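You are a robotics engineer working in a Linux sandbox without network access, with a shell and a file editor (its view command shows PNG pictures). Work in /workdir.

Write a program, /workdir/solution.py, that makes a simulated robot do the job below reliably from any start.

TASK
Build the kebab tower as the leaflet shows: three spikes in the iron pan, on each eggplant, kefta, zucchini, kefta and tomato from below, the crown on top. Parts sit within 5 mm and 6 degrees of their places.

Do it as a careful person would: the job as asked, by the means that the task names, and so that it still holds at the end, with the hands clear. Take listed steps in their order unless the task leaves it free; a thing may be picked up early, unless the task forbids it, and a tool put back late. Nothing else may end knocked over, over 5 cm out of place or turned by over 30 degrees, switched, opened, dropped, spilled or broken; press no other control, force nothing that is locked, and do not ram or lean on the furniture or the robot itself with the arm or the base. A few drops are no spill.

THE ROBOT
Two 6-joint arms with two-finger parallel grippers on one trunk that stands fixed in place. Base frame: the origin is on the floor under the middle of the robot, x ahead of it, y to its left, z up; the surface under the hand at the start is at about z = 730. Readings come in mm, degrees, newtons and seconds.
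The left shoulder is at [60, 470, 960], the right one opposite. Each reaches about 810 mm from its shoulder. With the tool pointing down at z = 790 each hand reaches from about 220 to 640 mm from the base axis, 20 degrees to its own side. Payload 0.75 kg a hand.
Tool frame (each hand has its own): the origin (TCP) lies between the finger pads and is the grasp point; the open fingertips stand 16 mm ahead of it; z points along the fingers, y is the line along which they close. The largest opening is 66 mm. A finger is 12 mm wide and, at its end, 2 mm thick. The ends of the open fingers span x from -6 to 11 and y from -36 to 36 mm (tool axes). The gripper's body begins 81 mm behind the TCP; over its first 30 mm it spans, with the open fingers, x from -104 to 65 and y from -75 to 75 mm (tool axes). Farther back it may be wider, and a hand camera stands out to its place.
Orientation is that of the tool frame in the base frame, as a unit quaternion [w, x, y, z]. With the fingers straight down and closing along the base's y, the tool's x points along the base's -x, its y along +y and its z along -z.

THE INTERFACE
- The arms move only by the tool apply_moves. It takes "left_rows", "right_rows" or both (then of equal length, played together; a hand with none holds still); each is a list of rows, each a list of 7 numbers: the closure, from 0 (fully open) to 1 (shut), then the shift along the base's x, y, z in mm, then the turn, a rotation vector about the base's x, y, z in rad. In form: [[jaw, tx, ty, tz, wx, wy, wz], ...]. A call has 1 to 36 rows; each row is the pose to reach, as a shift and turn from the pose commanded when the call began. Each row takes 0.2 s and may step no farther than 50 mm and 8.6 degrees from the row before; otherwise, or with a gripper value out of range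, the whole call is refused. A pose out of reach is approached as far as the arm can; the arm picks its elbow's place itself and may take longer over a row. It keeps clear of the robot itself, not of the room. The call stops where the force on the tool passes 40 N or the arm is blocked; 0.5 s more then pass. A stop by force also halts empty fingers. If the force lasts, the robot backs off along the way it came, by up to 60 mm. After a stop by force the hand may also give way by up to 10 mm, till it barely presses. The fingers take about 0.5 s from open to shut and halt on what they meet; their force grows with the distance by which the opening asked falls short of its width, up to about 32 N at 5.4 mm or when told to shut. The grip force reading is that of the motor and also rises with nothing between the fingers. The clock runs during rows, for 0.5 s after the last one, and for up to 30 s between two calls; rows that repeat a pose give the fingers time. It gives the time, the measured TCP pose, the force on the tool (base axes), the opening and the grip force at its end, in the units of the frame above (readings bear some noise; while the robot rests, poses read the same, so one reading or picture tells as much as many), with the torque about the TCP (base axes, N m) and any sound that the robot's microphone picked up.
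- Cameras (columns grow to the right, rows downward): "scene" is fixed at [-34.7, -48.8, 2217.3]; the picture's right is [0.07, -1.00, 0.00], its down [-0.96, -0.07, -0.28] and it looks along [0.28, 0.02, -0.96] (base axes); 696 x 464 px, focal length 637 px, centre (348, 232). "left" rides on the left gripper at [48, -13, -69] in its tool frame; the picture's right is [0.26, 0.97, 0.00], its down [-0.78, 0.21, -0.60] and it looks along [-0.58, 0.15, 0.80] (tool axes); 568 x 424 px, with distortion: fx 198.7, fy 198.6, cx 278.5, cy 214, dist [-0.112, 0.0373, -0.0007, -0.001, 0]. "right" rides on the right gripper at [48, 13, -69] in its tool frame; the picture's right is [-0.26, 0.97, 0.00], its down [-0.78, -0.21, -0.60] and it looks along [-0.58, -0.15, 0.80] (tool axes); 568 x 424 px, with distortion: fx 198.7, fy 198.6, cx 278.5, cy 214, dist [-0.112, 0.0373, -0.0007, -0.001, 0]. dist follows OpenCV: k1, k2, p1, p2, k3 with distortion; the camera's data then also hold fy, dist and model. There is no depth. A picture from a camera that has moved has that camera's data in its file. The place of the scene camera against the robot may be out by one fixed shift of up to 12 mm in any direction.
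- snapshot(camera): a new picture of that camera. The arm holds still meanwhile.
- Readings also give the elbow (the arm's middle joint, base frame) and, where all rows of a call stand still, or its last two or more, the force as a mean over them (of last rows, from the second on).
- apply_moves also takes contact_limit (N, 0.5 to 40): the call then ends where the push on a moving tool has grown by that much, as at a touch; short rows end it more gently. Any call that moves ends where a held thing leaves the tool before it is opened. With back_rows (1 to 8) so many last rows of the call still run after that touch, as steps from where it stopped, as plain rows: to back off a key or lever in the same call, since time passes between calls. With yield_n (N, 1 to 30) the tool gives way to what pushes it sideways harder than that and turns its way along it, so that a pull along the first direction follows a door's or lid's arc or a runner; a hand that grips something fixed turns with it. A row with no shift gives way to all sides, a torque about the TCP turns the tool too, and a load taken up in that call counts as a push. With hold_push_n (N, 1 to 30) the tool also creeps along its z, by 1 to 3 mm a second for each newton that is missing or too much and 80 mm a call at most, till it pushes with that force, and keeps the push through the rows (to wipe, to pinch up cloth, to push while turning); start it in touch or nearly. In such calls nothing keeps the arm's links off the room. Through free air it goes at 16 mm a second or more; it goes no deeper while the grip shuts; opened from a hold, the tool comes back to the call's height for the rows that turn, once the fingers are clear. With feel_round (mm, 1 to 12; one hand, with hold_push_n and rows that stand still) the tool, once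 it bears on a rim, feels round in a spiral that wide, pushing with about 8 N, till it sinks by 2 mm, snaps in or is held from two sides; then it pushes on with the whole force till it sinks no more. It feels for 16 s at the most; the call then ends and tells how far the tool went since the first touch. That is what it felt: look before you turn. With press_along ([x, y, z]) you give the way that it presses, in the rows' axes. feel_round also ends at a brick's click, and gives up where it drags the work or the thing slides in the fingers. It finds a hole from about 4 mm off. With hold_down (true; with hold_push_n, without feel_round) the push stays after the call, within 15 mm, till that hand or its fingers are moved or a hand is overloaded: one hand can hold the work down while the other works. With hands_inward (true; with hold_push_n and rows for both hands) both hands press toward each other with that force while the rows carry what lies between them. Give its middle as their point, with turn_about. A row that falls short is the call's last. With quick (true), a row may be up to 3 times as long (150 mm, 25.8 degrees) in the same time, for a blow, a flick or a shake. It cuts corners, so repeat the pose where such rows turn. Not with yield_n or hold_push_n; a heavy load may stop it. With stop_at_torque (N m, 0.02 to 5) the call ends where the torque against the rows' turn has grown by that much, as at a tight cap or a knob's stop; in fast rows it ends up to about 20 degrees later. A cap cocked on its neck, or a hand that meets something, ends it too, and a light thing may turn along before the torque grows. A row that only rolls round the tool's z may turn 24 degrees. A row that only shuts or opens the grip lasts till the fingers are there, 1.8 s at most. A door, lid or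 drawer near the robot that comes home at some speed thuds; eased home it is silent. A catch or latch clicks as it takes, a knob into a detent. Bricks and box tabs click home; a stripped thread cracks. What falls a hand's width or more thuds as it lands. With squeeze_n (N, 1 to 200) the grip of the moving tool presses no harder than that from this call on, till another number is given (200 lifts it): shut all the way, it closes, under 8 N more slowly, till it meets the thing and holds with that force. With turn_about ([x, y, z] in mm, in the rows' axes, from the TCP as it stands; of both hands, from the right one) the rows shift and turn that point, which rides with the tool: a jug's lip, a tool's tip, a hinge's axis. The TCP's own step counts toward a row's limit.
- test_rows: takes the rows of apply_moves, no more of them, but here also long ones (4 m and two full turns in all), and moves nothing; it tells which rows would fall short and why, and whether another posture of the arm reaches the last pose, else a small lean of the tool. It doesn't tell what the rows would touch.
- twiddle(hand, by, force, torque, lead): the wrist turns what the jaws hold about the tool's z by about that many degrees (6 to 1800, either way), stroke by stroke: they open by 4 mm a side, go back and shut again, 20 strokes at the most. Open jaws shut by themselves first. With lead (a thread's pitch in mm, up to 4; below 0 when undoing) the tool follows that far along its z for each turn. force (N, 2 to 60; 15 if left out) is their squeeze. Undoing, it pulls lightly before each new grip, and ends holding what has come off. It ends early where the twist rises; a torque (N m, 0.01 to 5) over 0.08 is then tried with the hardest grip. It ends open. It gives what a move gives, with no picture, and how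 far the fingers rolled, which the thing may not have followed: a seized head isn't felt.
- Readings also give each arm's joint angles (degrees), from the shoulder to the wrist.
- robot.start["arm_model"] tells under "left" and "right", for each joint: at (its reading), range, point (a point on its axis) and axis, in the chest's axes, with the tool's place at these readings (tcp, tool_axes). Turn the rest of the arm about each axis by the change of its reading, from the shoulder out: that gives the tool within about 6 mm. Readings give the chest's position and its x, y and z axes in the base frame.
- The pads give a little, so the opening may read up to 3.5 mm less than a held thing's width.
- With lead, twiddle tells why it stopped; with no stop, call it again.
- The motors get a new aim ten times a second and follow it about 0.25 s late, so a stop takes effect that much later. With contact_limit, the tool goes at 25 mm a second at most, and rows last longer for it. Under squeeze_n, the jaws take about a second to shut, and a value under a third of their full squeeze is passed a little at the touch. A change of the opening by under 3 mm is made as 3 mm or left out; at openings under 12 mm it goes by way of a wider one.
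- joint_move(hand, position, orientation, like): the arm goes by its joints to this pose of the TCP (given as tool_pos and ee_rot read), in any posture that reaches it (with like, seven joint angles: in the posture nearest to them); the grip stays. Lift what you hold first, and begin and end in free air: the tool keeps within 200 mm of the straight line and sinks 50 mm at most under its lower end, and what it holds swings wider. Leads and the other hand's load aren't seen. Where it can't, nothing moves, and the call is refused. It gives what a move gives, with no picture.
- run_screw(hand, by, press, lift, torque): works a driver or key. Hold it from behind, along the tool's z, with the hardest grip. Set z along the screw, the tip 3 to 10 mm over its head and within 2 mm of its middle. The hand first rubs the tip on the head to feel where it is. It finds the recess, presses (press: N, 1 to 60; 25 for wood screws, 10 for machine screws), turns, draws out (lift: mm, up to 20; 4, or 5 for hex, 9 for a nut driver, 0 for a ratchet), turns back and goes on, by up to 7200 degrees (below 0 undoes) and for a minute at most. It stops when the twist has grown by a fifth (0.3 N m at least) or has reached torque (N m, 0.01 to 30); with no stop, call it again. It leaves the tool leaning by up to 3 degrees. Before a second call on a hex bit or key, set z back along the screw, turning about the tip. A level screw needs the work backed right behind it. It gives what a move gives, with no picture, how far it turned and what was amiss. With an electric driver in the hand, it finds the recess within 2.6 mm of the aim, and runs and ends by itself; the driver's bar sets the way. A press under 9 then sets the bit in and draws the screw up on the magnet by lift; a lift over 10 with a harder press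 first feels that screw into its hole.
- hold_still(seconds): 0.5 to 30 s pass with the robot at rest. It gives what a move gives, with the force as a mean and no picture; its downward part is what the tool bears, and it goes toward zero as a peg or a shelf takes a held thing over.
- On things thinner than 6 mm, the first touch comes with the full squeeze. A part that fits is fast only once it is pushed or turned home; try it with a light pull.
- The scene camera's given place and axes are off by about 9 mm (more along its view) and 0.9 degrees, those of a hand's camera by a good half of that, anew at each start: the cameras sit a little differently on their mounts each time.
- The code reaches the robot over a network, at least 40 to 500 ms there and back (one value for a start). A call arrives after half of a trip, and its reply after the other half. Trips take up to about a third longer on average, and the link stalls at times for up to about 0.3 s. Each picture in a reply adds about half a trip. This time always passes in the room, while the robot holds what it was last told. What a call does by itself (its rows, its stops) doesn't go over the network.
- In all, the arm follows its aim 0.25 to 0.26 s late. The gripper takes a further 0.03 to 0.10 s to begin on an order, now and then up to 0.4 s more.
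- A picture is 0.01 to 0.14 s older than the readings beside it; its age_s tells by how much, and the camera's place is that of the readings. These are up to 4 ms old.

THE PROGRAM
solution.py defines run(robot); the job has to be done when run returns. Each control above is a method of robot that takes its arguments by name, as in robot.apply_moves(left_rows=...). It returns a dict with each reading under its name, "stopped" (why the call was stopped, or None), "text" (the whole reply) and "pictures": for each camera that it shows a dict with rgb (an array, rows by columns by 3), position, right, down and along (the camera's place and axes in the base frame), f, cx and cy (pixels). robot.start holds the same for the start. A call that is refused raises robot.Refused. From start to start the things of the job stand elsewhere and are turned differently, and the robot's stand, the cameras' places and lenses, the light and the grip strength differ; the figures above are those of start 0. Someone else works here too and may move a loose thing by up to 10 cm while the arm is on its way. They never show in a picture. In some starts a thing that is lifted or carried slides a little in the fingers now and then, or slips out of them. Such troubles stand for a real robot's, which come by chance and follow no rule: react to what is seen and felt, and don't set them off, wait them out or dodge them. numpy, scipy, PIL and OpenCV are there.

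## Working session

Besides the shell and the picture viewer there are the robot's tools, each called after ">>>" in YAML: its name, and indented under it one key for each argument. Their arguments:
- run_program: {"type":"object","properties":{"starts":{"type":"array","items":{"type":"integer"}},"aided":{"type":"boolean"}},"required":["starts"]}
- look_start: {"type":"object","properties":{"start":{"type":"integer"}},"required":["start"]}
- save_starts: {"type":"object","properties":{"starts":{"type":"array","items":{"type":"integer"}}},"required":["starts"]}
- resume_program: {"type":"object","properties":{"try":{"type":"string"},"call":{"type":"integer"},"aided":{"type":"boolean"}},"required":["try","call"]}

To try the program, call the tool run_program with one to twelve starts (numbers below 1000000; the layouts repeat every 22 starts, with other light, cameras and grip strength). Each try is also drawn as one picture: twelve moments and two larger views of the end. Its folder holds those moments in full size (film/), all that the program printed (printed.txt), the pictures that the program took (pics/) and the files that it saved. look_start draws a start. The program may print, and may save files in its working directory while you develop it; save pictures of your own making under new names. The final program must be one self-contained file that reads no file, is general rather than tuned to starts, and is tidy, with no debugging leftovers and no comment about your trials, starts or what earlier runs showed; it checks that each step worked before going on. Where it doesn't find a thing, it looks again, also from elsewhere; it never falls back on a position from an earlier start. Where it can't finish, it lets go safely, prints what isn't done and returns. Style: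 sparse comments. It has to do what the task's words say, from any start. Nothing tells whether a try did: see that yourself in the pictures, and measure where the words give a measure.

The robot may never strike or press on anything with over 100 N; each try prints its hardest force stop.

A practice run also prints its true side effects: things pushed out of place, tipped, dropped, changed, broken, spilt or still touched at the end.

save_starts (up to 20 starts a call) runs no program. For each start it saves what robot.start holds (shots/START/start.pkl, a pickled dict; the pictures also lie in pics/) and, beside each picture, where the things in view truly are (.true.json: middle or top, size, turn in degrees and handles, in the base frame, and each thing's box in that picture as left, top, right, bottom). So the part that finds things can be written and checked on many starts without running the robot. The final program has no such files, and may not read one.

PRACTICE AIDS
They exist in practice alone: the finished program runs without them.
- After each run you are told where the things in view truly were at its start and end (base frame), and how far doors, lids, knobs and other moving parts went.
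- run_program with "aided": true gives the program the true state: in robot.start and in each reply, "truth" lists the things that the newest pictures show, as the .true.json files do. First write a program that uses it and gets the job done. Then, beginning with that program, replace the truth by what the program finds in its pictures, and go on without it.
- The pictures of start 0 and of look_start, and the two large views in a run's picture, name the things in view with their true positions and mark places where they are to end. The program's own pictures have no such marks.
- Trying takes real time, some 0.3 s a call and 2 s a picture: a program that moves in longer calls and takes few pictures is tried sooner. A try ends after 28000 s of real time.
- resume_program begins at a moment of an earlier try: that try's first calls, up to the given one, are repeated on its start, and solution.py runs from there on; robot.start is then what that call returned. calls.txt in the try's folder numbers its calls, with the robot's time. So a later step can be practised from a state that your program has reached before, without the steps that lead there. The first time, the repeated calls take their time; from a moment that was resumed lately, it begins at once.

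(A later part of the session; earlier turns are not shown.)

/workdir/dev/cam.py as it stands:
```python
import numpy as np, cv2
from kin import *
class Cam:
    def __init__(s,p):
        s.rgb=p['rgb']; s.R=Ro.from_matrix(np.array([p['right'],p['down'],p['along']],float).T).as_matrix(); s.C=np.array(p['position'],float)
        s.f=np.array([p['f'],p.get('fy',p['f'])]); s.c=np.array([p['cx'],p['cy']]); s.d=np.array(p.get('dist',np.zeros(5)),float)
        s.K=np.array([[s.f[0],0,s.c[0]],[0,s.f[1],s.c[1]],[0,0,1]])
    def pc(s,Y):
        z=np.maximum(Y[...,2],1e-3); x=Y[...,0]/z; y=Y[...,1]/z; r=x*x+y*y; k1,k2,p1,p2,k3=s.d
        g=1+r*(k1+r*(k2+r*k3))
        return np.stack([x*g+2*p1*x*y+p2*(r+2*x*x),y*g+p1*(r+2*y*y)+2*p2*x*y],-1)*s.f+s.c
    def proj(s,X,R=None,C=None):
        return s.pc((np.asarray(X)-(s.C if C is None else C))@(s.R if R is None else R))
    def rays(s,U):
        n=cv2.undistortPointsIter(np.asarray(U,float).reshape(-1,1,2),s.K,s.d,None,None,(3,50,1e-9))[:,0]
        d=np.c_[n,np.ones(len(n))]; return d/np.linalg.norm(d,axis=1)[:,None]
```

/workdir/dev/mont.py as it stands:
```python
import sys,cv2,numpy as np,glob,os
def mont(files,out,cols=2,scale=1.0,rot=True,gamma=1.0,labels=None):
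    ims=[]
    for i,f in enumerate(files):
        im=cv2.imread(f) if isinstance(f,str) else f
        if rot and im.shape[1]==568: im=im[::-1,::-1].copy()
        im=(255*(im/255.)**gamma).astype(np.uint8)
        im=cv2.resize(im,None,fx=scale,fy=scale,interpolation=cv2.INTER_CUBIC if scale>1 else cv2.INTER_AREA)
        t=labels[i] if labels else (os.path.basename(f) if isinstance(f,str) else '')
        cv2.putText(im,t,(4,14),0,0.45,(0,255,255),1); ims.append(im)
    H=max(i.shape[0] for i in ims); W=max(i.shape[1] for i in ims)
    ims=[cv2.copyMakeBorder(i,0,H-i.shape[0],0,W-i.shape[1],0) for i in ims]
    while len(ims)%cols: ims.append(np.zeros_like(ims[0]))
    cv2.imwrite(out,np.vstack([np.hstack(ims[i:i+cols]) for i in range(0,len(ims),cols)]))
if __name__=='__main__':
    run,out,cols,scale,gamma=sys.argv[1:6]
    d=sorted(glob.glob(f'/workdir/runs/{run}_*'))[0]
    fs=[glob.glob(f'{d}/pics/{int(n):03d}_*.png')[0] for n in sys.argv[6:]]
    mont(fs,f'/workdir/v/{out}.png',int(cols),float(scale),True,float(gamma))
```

>>> run_program:
  starts: [10,13]
  aided: true

```text
start 10: the program ran to its end; ended at 106 s after 73 calls; force stops 0; side effects: none; picture: runs/006_start10/film.png
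truly, at the start (base frame, mm): iron drip pan middle [464.0, -1.0, 745.0], turned -96.0 degrees; steel spike middle [536.0, -190.0, 820.0], turned -94.0 degrees; steel spike middle [532.0, -245.0, 820.0], turned -94.0 degrees; steel spike middle [528.0, -300.0, 820.0], turned -94.0 degrees; eggplant round middle [583.0, 244.0, 741.0], turned -33.0 degrees; eggplant round middle [297.0, 407.0, 741.0], turned -36.0 degrees; eggplant round middle [294.0, 136.0, 748.0], turned -49.0 degrees; kefta patty middle [302.0, -447.0, 742.0], turned -115.0 degrees; kefta patty middle [360.0, -348.0, 750.0], turned 84.0 degrees; kefta patty middle [497.0, -419.0, 742.0], turned -77.0 degrees; zucchini round middle [488.0, 251.0, 748.0], turned 95.0 degrees; zucchini round middle [450.0, 323.0, 748.0], turned -171.0 degrees; zucchini round middle [376.0, 324.0, 748.0], turned 12.0 degrees; kefta patty middle [307.0, -15.0, 742.0], turned -146.0 degrees; kefta patty middle [736.0, -228.0, 742.0], turned -165.0 degrees; kefta patty middle [270.0, -202.0, 742.0], turned 172.0 degrees
truly, at the end (base frame, mm): iron drip pan middle [464.0, -1.0, 745.0], turned -96.0 degrees; steel spike middle [536.0, -190.0, 820.0], turned -94.0 degrees; steel spike middle [532.0, -245.0, 820.0], turned -94.0 degrees; steel spike middle [528.0, -300.0, 820.0], turned -94.0 degrees; eggplant round middle [583.0, 244.0, 741.0], turned -33.0 degrees; eggplant round middle [297.0, 407.0, 741.0], turned -36.0 degrees; eggplant round middle [294.0, 136.0, 748.0], turned -49.0 degrees; kefta patty middle [302.0, -447.0, 742.0], turned -115.0 degrees; kefta patty middle [360.0, -348.0, 750.0], turned 84.0 degrees; kefta patty middle [497.0, -419.0, 742.0], turned -77.0 degrees; zucchini round middle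 [488.0, 251.0, 748.0], turned 95.0 degrees; zucchini round middle [450.0, 323.0, 748.0], turned -171.0 degrees; zucchini round middle [376.0, 324.0, 748.0], turned 12.0 degrees; kefta patty middle [307.0, -15.0, 742.0], turned -146.0 degrees; kefta patty middle [736.0, -228.0, 742.0], turned -165.0 degrees; kefta patty middle [270.0, -202.0, 742.0], turned 172.0 degrees
0.] err [-1.8  5.1  3.2] [-0.7 -0.5  0.5] F [-3.3, 5.3, 0.6] q [51.3, 15.0, 0.0, 106.1, 0.0, 48.2, 0.1]
left goto [370. 100. 950.] err [-0.5 -6.5 -6.8] [ 0.9  0.5 -0.2] F [3.8, -5.0, -1.3] q [50.7, 8.3, 0.0, 111.7, -1.0, 21.1, 1.1]
left goto [330. 200. 880.] err [3.1 3.1 5.1] [ 0.4 -0.9  0.1] F [4.4, -4.2, -3.1] q [56.2, 2.5, 0.0, 131.9, -54.8, 28.7, 86.4]
left goto [330. 200. 880.] err [-4.1  0.1  3.4] [-0.7  0.4  0.6] F [-3.9, 4.1, -0.8] q [45.1, 7.1, 0.0, 117.4, 0.9, 45.2, 0.1]
left goto [ 330.  380. 1000.] err [ 0.1 -2.4 -5.6] [ 0.4  0.9 -0.2] F [1.4, -1.1, -4.4] q [18.9, -11.7, 0.0, 115.5, -0.1, 77.1, 0.2]
right goto [ 290 -130  985] err [-0.4 -1.3  3.2] [ 0.4 -0.2 -0.1] F [-0.6, 0.2, 3.3] q [54.8, -11.2, 0.0, 128.4, 7.4, 17.5, -9.3]
left goto [410  70 900] err [1.5 0.4 2. ] [-0.2 -0.4  0.2] F [-5.7, 8.0, -1.2] q [48.8, 39.2, 0.0, 61.1, -0.2, 79.4, 0.0]
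left goto [410  70 900] err [ 1.2 -1.   1.7] [-0.5 -0.3 -0.2] F [0.2, 0.5, 1.4] q [48.7, 39.2, 0.0, 61.0, 0.1, 79.2, -0.5]
left goto [410  70 900] err [-0.3  1.1 -3. ] [ 0.1  0.1 -0.5] F [0.9, -0.2, 1.7] q [48.8, 39.4, 0.0, 61.5, 0.0, 79.2, 29.2]
left goto [410  70 900] err [-0.9  1.4  0.2] [0.9 0.2 0. ] F [-6.1, 7.2, -0.3] q [48.9, 39.7, 0.0, 60.5, -0.4, 80.6, 60.0]
left goto [410  70 900] err [ 0.8 -0.2 -0.7] [ 0.6 -0.5  0.2] F [-2.7, 2.8, -1.3] q [49.1, 39.7, 0.0, 60.7, -0.8, 79.7, 90.4]
left goto [410  70 900] err [-0.7 -0.1 -1. ] [ 0.8 -0.1 -0.2] F [-2.6, 3.6, -0.5] q [49.1, 39.7, 0.0, 60.7, -0.6, 80.1, 120.0]
left goto [410  70 900] err [-0.2 -0.6 -1.1] [ 0.7 -0.3  0.3] F [1.7, -3.1, 0.9] q [49.1, 39.7, 0.0, 60.7, -0.7, 79.9, 150.5]
left goto [410  70 900] err [-2.5  0.5 -2.3] [-0.3  1.6  0.3] F [-4.9, 4.5, -1.6] q [48.4, 39.7, 0.0, 60.9, 1.5, 80.2, 89.4]
left goto [410  70 900] err [ 0.6 -1.   4.5] [-0.3  1.9 -0. ] F [-6.8, 8.0, -0.9] q [48.3, 40.5, 0.0, 58.1, 1.6, 82.6, -1.1]
left goto [410  70 900] err [ 1.8  0.3 -6.5] [-0.   1.2  0.4] F [6.9, -6.5, 0.1] q [48.3, 40.6, 0.0, 60.1, 1.0, 80.1, -30.6]
left goto [410  70 900] err [ 0.5  1.1 -7.9] [ 0.1  1.4 -0.1] F [3.1, -3.2, -2.9] q [48.4, 40.5, 0.0, 60.6, 0.9, 80.0, -61.0]
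left goto [410  70 900] err [ 0.1 -0.2  2.4] [-0.9  0.7 -0.4] F [7.6, -8.4, -0.8] q [48.4, 39.3, 0.0, 60.9, 1.0, 79.7, -91.1]
left goto [410  70 900] err [-1.1  0.9  3. ] [-0.5  0.9  0.1] F [-0.3, 2.1, -2.1] q [48.5, 39.1, 0.0, 61.0, 1.0, 80.0, -120.7]
left goto [410  70 900] err [-0.1 -1.3  5.6] [-1.1  0.6 -0.1] F [2.7, -3.4, 1.4] q [48.5, 39.1, 0.0, 60.6, 1.2, 80.0, -150.9]

start 13: the program ran to its end; ended at 91 s after 73 calls; force stops 0; side effects: none; picture: runs/006_start13/film.png
truly, at the start (base frame, mm): iron drip pan middle [522.0, 6.0, 745.0], turned -90.0 degrees; steel spike middle [545.0, -150.0, 820.0], turned -90.0 degrees; steel spike middle [545.0, -205.0, 820.0], turned -90.0 degrees; steel spike middle [545.0, -260.0, 820.0], turned -90.0 degrees; eggplant round middle [480.0, 429.0, 741.0], turned -100.0 degrees; eggplant round middle [384.0, 203.0, 749.0], turned -141.0 degrees; eggplant round middle [277.0, 109.0, 741.0], turned -162.0 degrees; kefta patty middle [450.0, -427.0, 742.0], turned 153.0 degrees; kefta patty middle [685.0, -279.0, 742.0], turned -3.0 degrees; kefta patty middle [419.0, -273.0, 750.0], turned 114.0 degrees; zucchini round middle [461.0, 242.0, 748.0], turned -150.0 degrees; zucchini round middle [551.0, 261.0, 748.0], turned 58.0 degrees; zucchini round middle [565.0, 348.0, 747.0], turned -48.0 degrees; kefta patty middle [317.0, -208.0, 746.0], turned -77.0 degrees; kefta patty middle [354.0, -406.0, 742.0], turned 96.0 degrees; kefta patty middle [275.0, -94.0, 742.0], turned 46.0 degrees
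truly, at the end (base frame, mm): iron drip pan middle [522.0, 6.0, 745.0], turned -90.0 degrees; steel spike middle [545.0, -150.0, 820.0], turned -90.0 degrees; steel spike middle [545.0, -205.0, 820.0], turned -90.0 degrees; steel spike middle [545.0, -260.0, 820.0], turned -90.0 degrees; eggplant round middle [480.0, 429.0, 741.0], turned -100.0 degrees; eggplant round middle [384.0, 203.0, 749.0], turned -141.0 degrees; eggplant round middle [277.0, 109.0, 741.0], turned -162.0 degrees; kefta patty middle [450.0, -427.0, 742.0], turned 153.0 degrees; kefta patty middle [685.0, -279.0, 742.0], turned -3.0 degrees; kefta patty middle [419.0, -273.0, 750.0], turned 114.0 degrees; zucchini round middle [461.0, 242.0, 748.0], turned -150.0 degrees; zucchini round middle [551.0, 261.0, 748.0], turned 58.0 degrees; zucchini round middle [565.0, 348.0, 747.0], turned -48.0 degrees; kefta patty middle [317.0, -208.0, 746.0], turned -77.0 degrees; kefta patty middle [354.0, -406.0, 742.0], turned 96.0 degrees; kefta patty middle [275.0, -94.0, 742.0], turned 46.0 degrees
0. 880.] err [-2.3  2.6  1.6] [-0.7 -0.4 -0. ] F [-4.3, 4.5, -0.5] q [51.5, 15.3, 0.0, 106.0, 0.3, 47.9, -0.4]
left goto [370. 100. 950.] err [ 0.  -2.8 -8.4] [ 0.9  0.5 -0.5] F [3.5, -4.0, -1.0] q [50.2, 8.0, 0.0, 112.4, 0.1, 20.8, -0.5]
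left goto [330. 200. 880.] err [4.5 0.1 9.1] [ 0.2 -1.1  0.4] F [3.5, -2.9, -2.1] q [56.4, 2.5, 0.0, 131.0, -54.0, 29.4, 85.8]
left goto [330. 200. 880.] err [-6.1  1.8  2.2] [-0.4  0.1 -0. ] F [-4.1, 3.9, -0.2] q [45.3, 6.9, 0.0, 118.1, 0.5, 44.9, 0.0]
left goto [ 330.  380. 1000.] err [ 3.4 -3.7 -4.8] [0.1 1.  0.2] F [0.9, -1.0, -3.7] q [18.7, -11.0, 0.0, 114.7, 0.3, 77.4, 0.4]
right goto [ 290 -130  985] err [-0.9 -5.3  4. ] [ 0.2 -0.1 -0.2] F [-0.4, 0.2, 3.1] q [54.5, -11.9, 0.0, 128.9, 7.4, 18.0, -9.4]
left goto [410  70 900] err [-3.9  1.2  0.4] [-0.3 -0.4 -0. ] F [-6.7, 7.1, -0.5] q [49.1, 38.2, 0.0, 63.1, -0.1, 78.3, 0.1]
left goto [410  70 900] err [-0.1 -0.9 -0.9] [ 0.   0.1 -0. ] F [-6.2, 6.3, -1.0] q [48.9, 39.7, 0.0, 60.7, 0.0, 79.8, -0.1]
left goto [410  70 900] err [ 0.7  2.3 -2.4] [ 0.8 -0.  -0.3] F [-3.0, 4.0, -1.2] q [48.8, 39.7, 0.0, 61.0, -0.5, 79.9, 29.5]
left goto [410  70 900] err [2.2 2.1 0.8] [ 0.7 -0.4  0.5] F [0.4, 0.8, 0.6] q [48.8, 39.7, 0.0, 60.4, -0.8, 80.3, 60.4]
left goto [410  70 900] err [-0.3 -0.2  0.8] [ 0.8 -0.3 -0. ] F [-1.9, 2.6, 0.4] q [49.2, 39.7, 0.0, 60.3, -0.8, 80.3, 90.2]
left goto [410  70 900] err [ 0.4 -1.1 -0.6] [ 0.6 -0.7 -0.2] F [-1.7, 2.1, -1.0] q [49.2, 39.7, 0.0, 60.5, -0.8, 79.8, 120.1]
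left goto [410  70 900] err [ 0.  -0.7 -0.3] [ 0.7 -0.4  0.1] F [-2.6, 1.3, -0.3] q [49.2, 39.7, 0.0, 60.5, -0.9, 80.0, 150.4]
left goto [410  70 900] err [-1.1 -0.8  1.5] [-0.4  1.3  0.5] F [-4.9, 6.1, -1.7] q [48.5, 39.7, 0.0, 60.2, 1.3, 80.7, 89.7]
left goto [410  70 900] err [-0.6  0.4  1. ] [-0.1  1.8 -0.3] F [-4.1, 3.9, 0.1] q [48.3, 40.2, 0.0, 59.4, 1.4, 81.6, -1.3]
left goto [410  70 900] err [ 0.9  1.3 -7.5] [0.2 0.8 0.3] F [4.5, -5.6, 1.0] q [48.5, 40.3, 0.0, 60.9, 0.4, 79.6, -30.3]
left goto [410  70 900] err [-0.3  1.4 -6.6] [0.3 1.2 0.3] F [4.7, -5.1, -2.2] q [48.5, 40.2, 0.0, 60.9, 0.7, 79.9, -60.4]
left goto [410  70 900] err [-0.9  0.2 -1.8] [-0.1  1.3 -0.3] F [1.2, -1.8, -2.9] q [48.5, 40.0, 0.0, 60.4, 1.1, 80.4, -91.0]
left goto [410  70 900] err [-0.3 -2.   2.8] [-1.   1.5 -0.2] F [0.2, -0.2, -4.2] q [48.3, 39.9, 0.0, 59.6, 1.8, 80.8, -121.3]
left goto [410  70 900] err [0.8 0.  1.4] [-0.9  1.  -0. ] F [8.4, -10.4, -0.5] q [48.3, 39.4, 0.0, 60.7, 1.2, 79.8, -150.9]
```

```bash
cd /workdir; ls runs; python3 -c "
import sys,glob; sys.path.insert(0,'dev')
from mont import *
fs=sorted(glob.glob('runs/006_start10/pics/*_right.png'))[-13:]
del fs[7],fs[6]
mont([cv2.imread(f)[::-1,::-1][0:330,130:430].copy() for f in fs],'v/a.png',4,1.3,False,0.5)"
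```

```text
002_start0
003_start3
004_start0
005_start0
006_start10
006_start13
```

View /workdir/v/a.png

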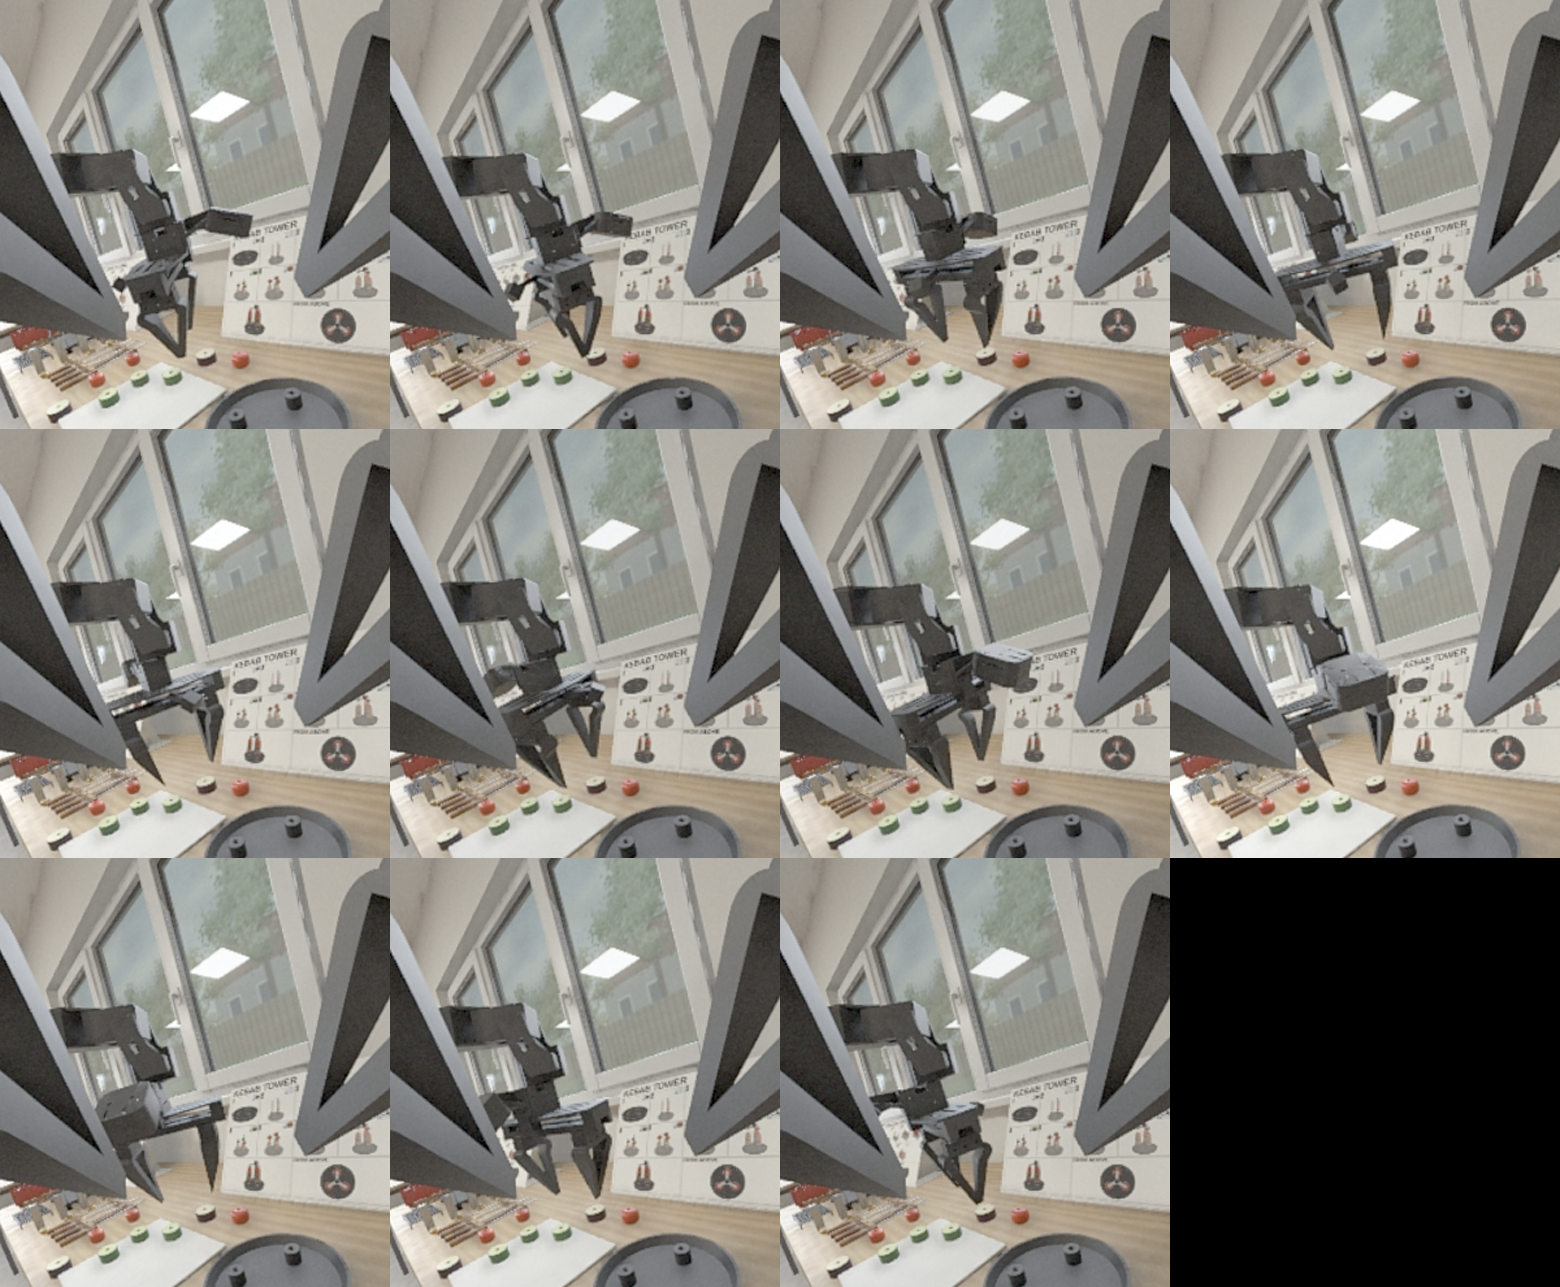

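```bash
cd /workdir; cat > dev/col.py <<'EOF'
import sys; sys.path.insert(0,'dev')
from cam import *
import pickle,json
np.set_printoptions(precision=2,suppress=True,linewidth=200)
def feat(rgb):
    l=np.log(cv2.GaussianBlur(rgb.astype(np.float32),(0,0),0.7)+6)
    return np.dstack([l[...,0]-l[...,1],l[...,1]-l[...,2],l.mean(2)])
acc={}
for s in range(20):
  d=pickle.load(open(f'shots/{s}/start.pkl','rb'))
  for h in ['left','right','scene']:
    c=Cam(d['pictures'][h]); t=json.load(open(f'shots/{s}/pics/000_{h}.true.json'))['things']
    F=feat(c.rgb); a,b=F[...,0],F[...,1]
    m=(a>0.08)&(a<0.55)&(b>0.2)&(b<0.9)&(F[...,2]>3.7)
    w=np.median(F[m],0); 
    acc.setdefault('WOOD',[]).append(w)
    for x in t:
        if 'box' not in x or not 30<x['size'][0]<50: continue
        l,tp,r,bt=x['box']
        if r-l<14 or l<2 or tp<2: continue
        cx,cy=(l+r)/2,(tp+bt)/2
        v,u=np.mgrid[tp:bt,l:r]; q=((u-cx)/(r-l)*2)**2+((v-cy)/(bt-tp)*2)**2
        P=F[tp:bt,l:r][(q<0.35)]
        acc.setdefault(x['name'],[]).append(np.median(P,0)-w)
for k,v in acc.items(): print(k,len(v)); print(np.percentile(v,[2,10,50,90,98],axis=0).T)
im=np.full((700,900,3),255,np.uint8)
for k,col in (('eggplant round',(128,0,128)),('zucchini round',(0,160,0)),('kefta patty',(0,80,160)),('small tomato',(0,0,255))):
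    for v in acc[k]: cv2.circle(im,(int(300+v[0]*400),int(350-v[1]*500)),2,col,-1)
for v in acc['WOOD']: cv2.circle(im,(int(300-v[0]*400),int(350+v[1]*500)),2,(0,0,0),-1)
cv2.drawMarker(im,(300,350),(0,0,0))
cv2.imwrite('v/a.png',im)
EOF
python3 dev/col.py
```

```text
Traceback (most recent call last):
  File "/workdir/dev/col.py", line 23, in <module>
    P=F[tp:bt,l:r][(q<0.35)]
      ~~~~~~~~~~~~^^^^^^^^^^
IndexError: boolean index did not match indexed array along axis 1; size of axis is 4 but size of corresponding boolean axis is 53
```

View /workdir/v/a.png

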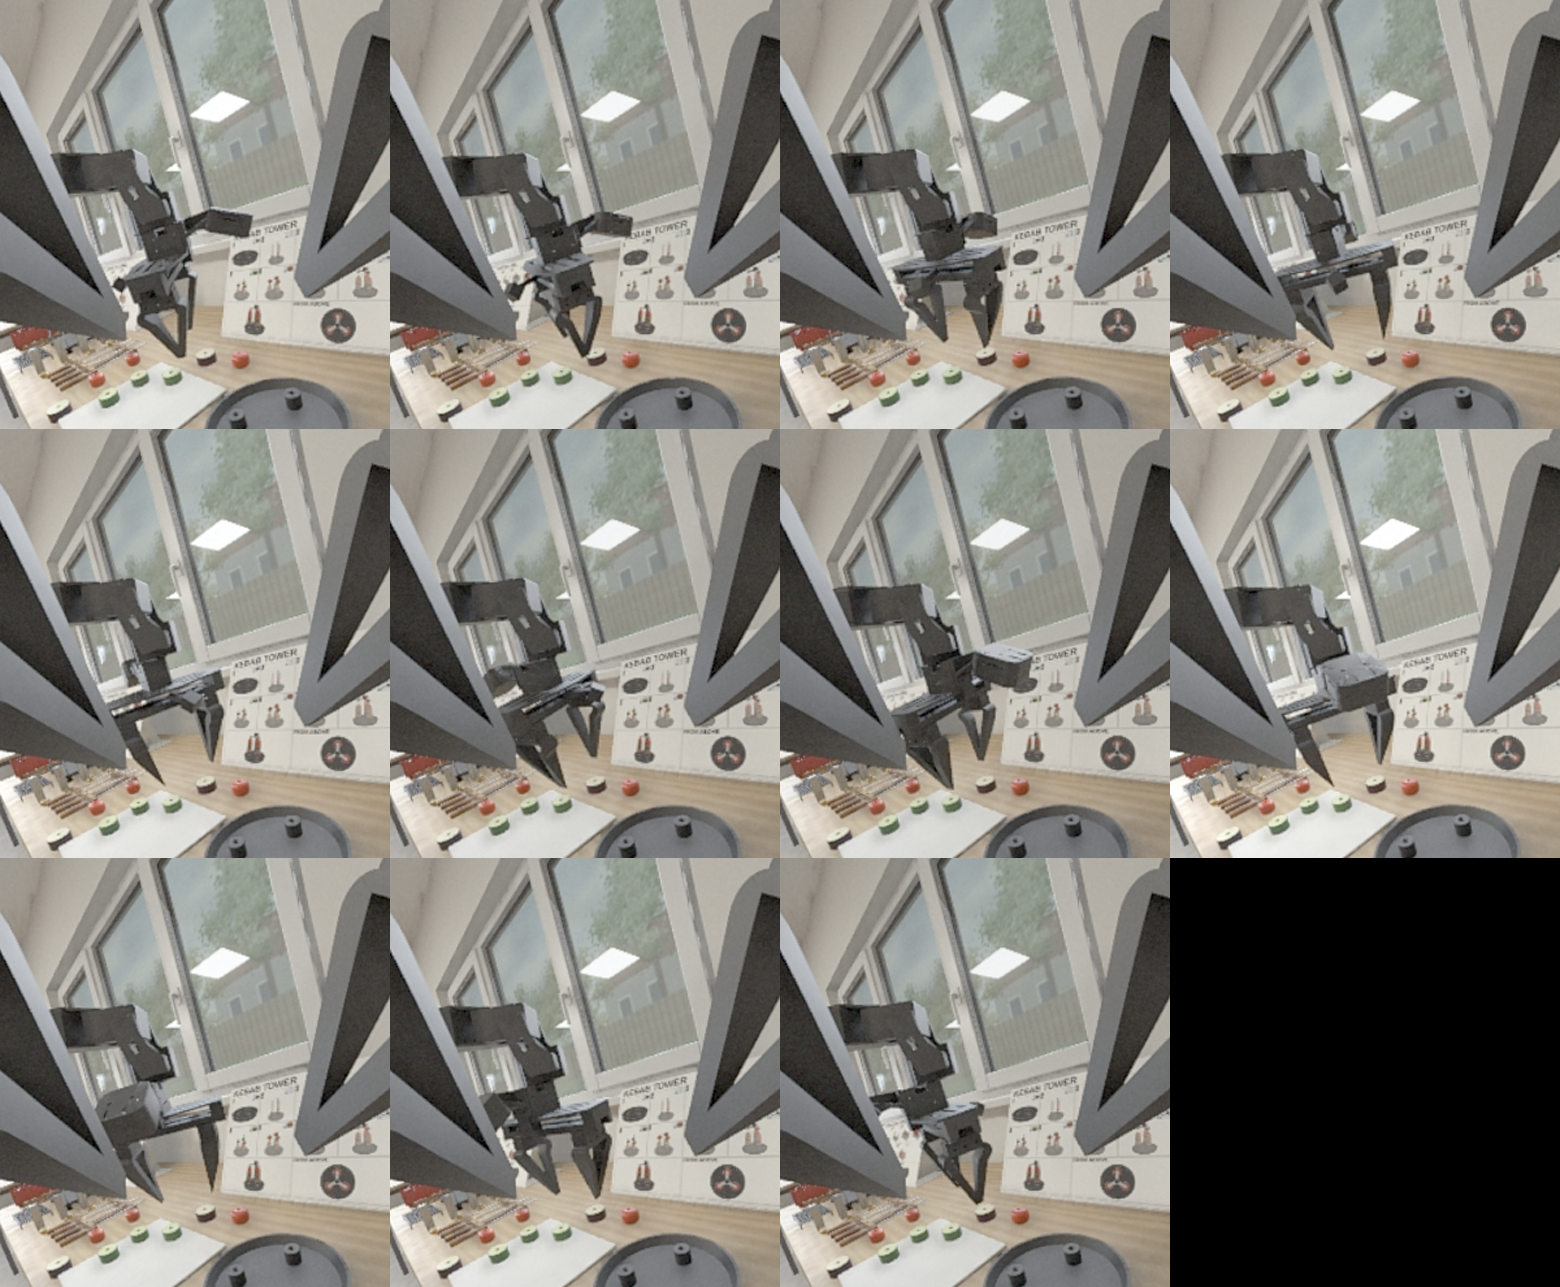

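```bash
cd /workdir; sed -i 's/if r-l<14 or l<2 or tp<2: continue/if r-l<14 or l<2 or tp<2 or r>F.shape[1] or bt>F.shape[0]: continue/' dev/col.py; python3 dev/col.py
```

```text
WOOD 60
[[0.15 0.18 0.21 0.24 0.27]
 [0.27 0.28 0.32 0.37 0.39]
 [4.36 4.42 4.58 4.79 4.83]]
eggplant round 138
[[-0.18 -0.15 -0.14 -0.13 -0.12]
 [-0.17 -0.11 -0.06 -0.03 -0.01]
 [-0.05  0.3   0.47  0.72  1.02]]
zucchini round 126
[[-0.26 -0.23 -0.21 -0.2  -0.19]
 [-0.07 -0.04  0.01  0.04  0.06]
 [-0.    0.21  0.46  0.68  0.94]]
kefta patty 211
[[ 0.2   0.29  0.32  0.35  0.39]
 [-0.19 -0.13 -0.1  -0.07 -0.05]
 [-0.68 -0.54 -0.34 -0.23  0.2 ]]
small tomato 3
[[ 0.68  0.7   0.8   0.83  0.84]
 [-0.11 -0.1  -0.05  0.01  0.03]
 [-0.41 -0.39 -0.27 -0.26 -0.26]]
```

```bash
cd /workdir; python3 - <<'EOF'
import sys; sys.path.insert(0,'dev')
from mont import *
def crop(f,x,y,w,h,s): 
    im=cv2.imread(f)[::-1,::-1]; return cv2.resize(im[y:y+h,x:x+w],None,fx=s,fy=s,interpolation=cv2.INTER_CUBIC)
r='runs/004_start0/pics/'
ims=[crop(r+'012_right.png',190,0,120,120,4),crop(r+'012_right.png',220,190,120,120,4),crop(r+'014_right.png',210,160,120,120,4),
crop(r+'029_left.png',170,295,120,120,4),crop(r+'020_right.png',160,210,200,200,2.4),crop(r+'033_right.png',130,260,120,120,4),
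crop('runs/005_start0/pics/119_left.png',80,220,120,120,4),crop('runs/005_start0/pics/112_left.png',380,270,120,120,4),crop('runs/005_start0/pics/112_left.png',80,300,120,120,4)]
mont(ims,'v/a.png',3,1,False,0.7)
EOF
```

```text
(no output)
```

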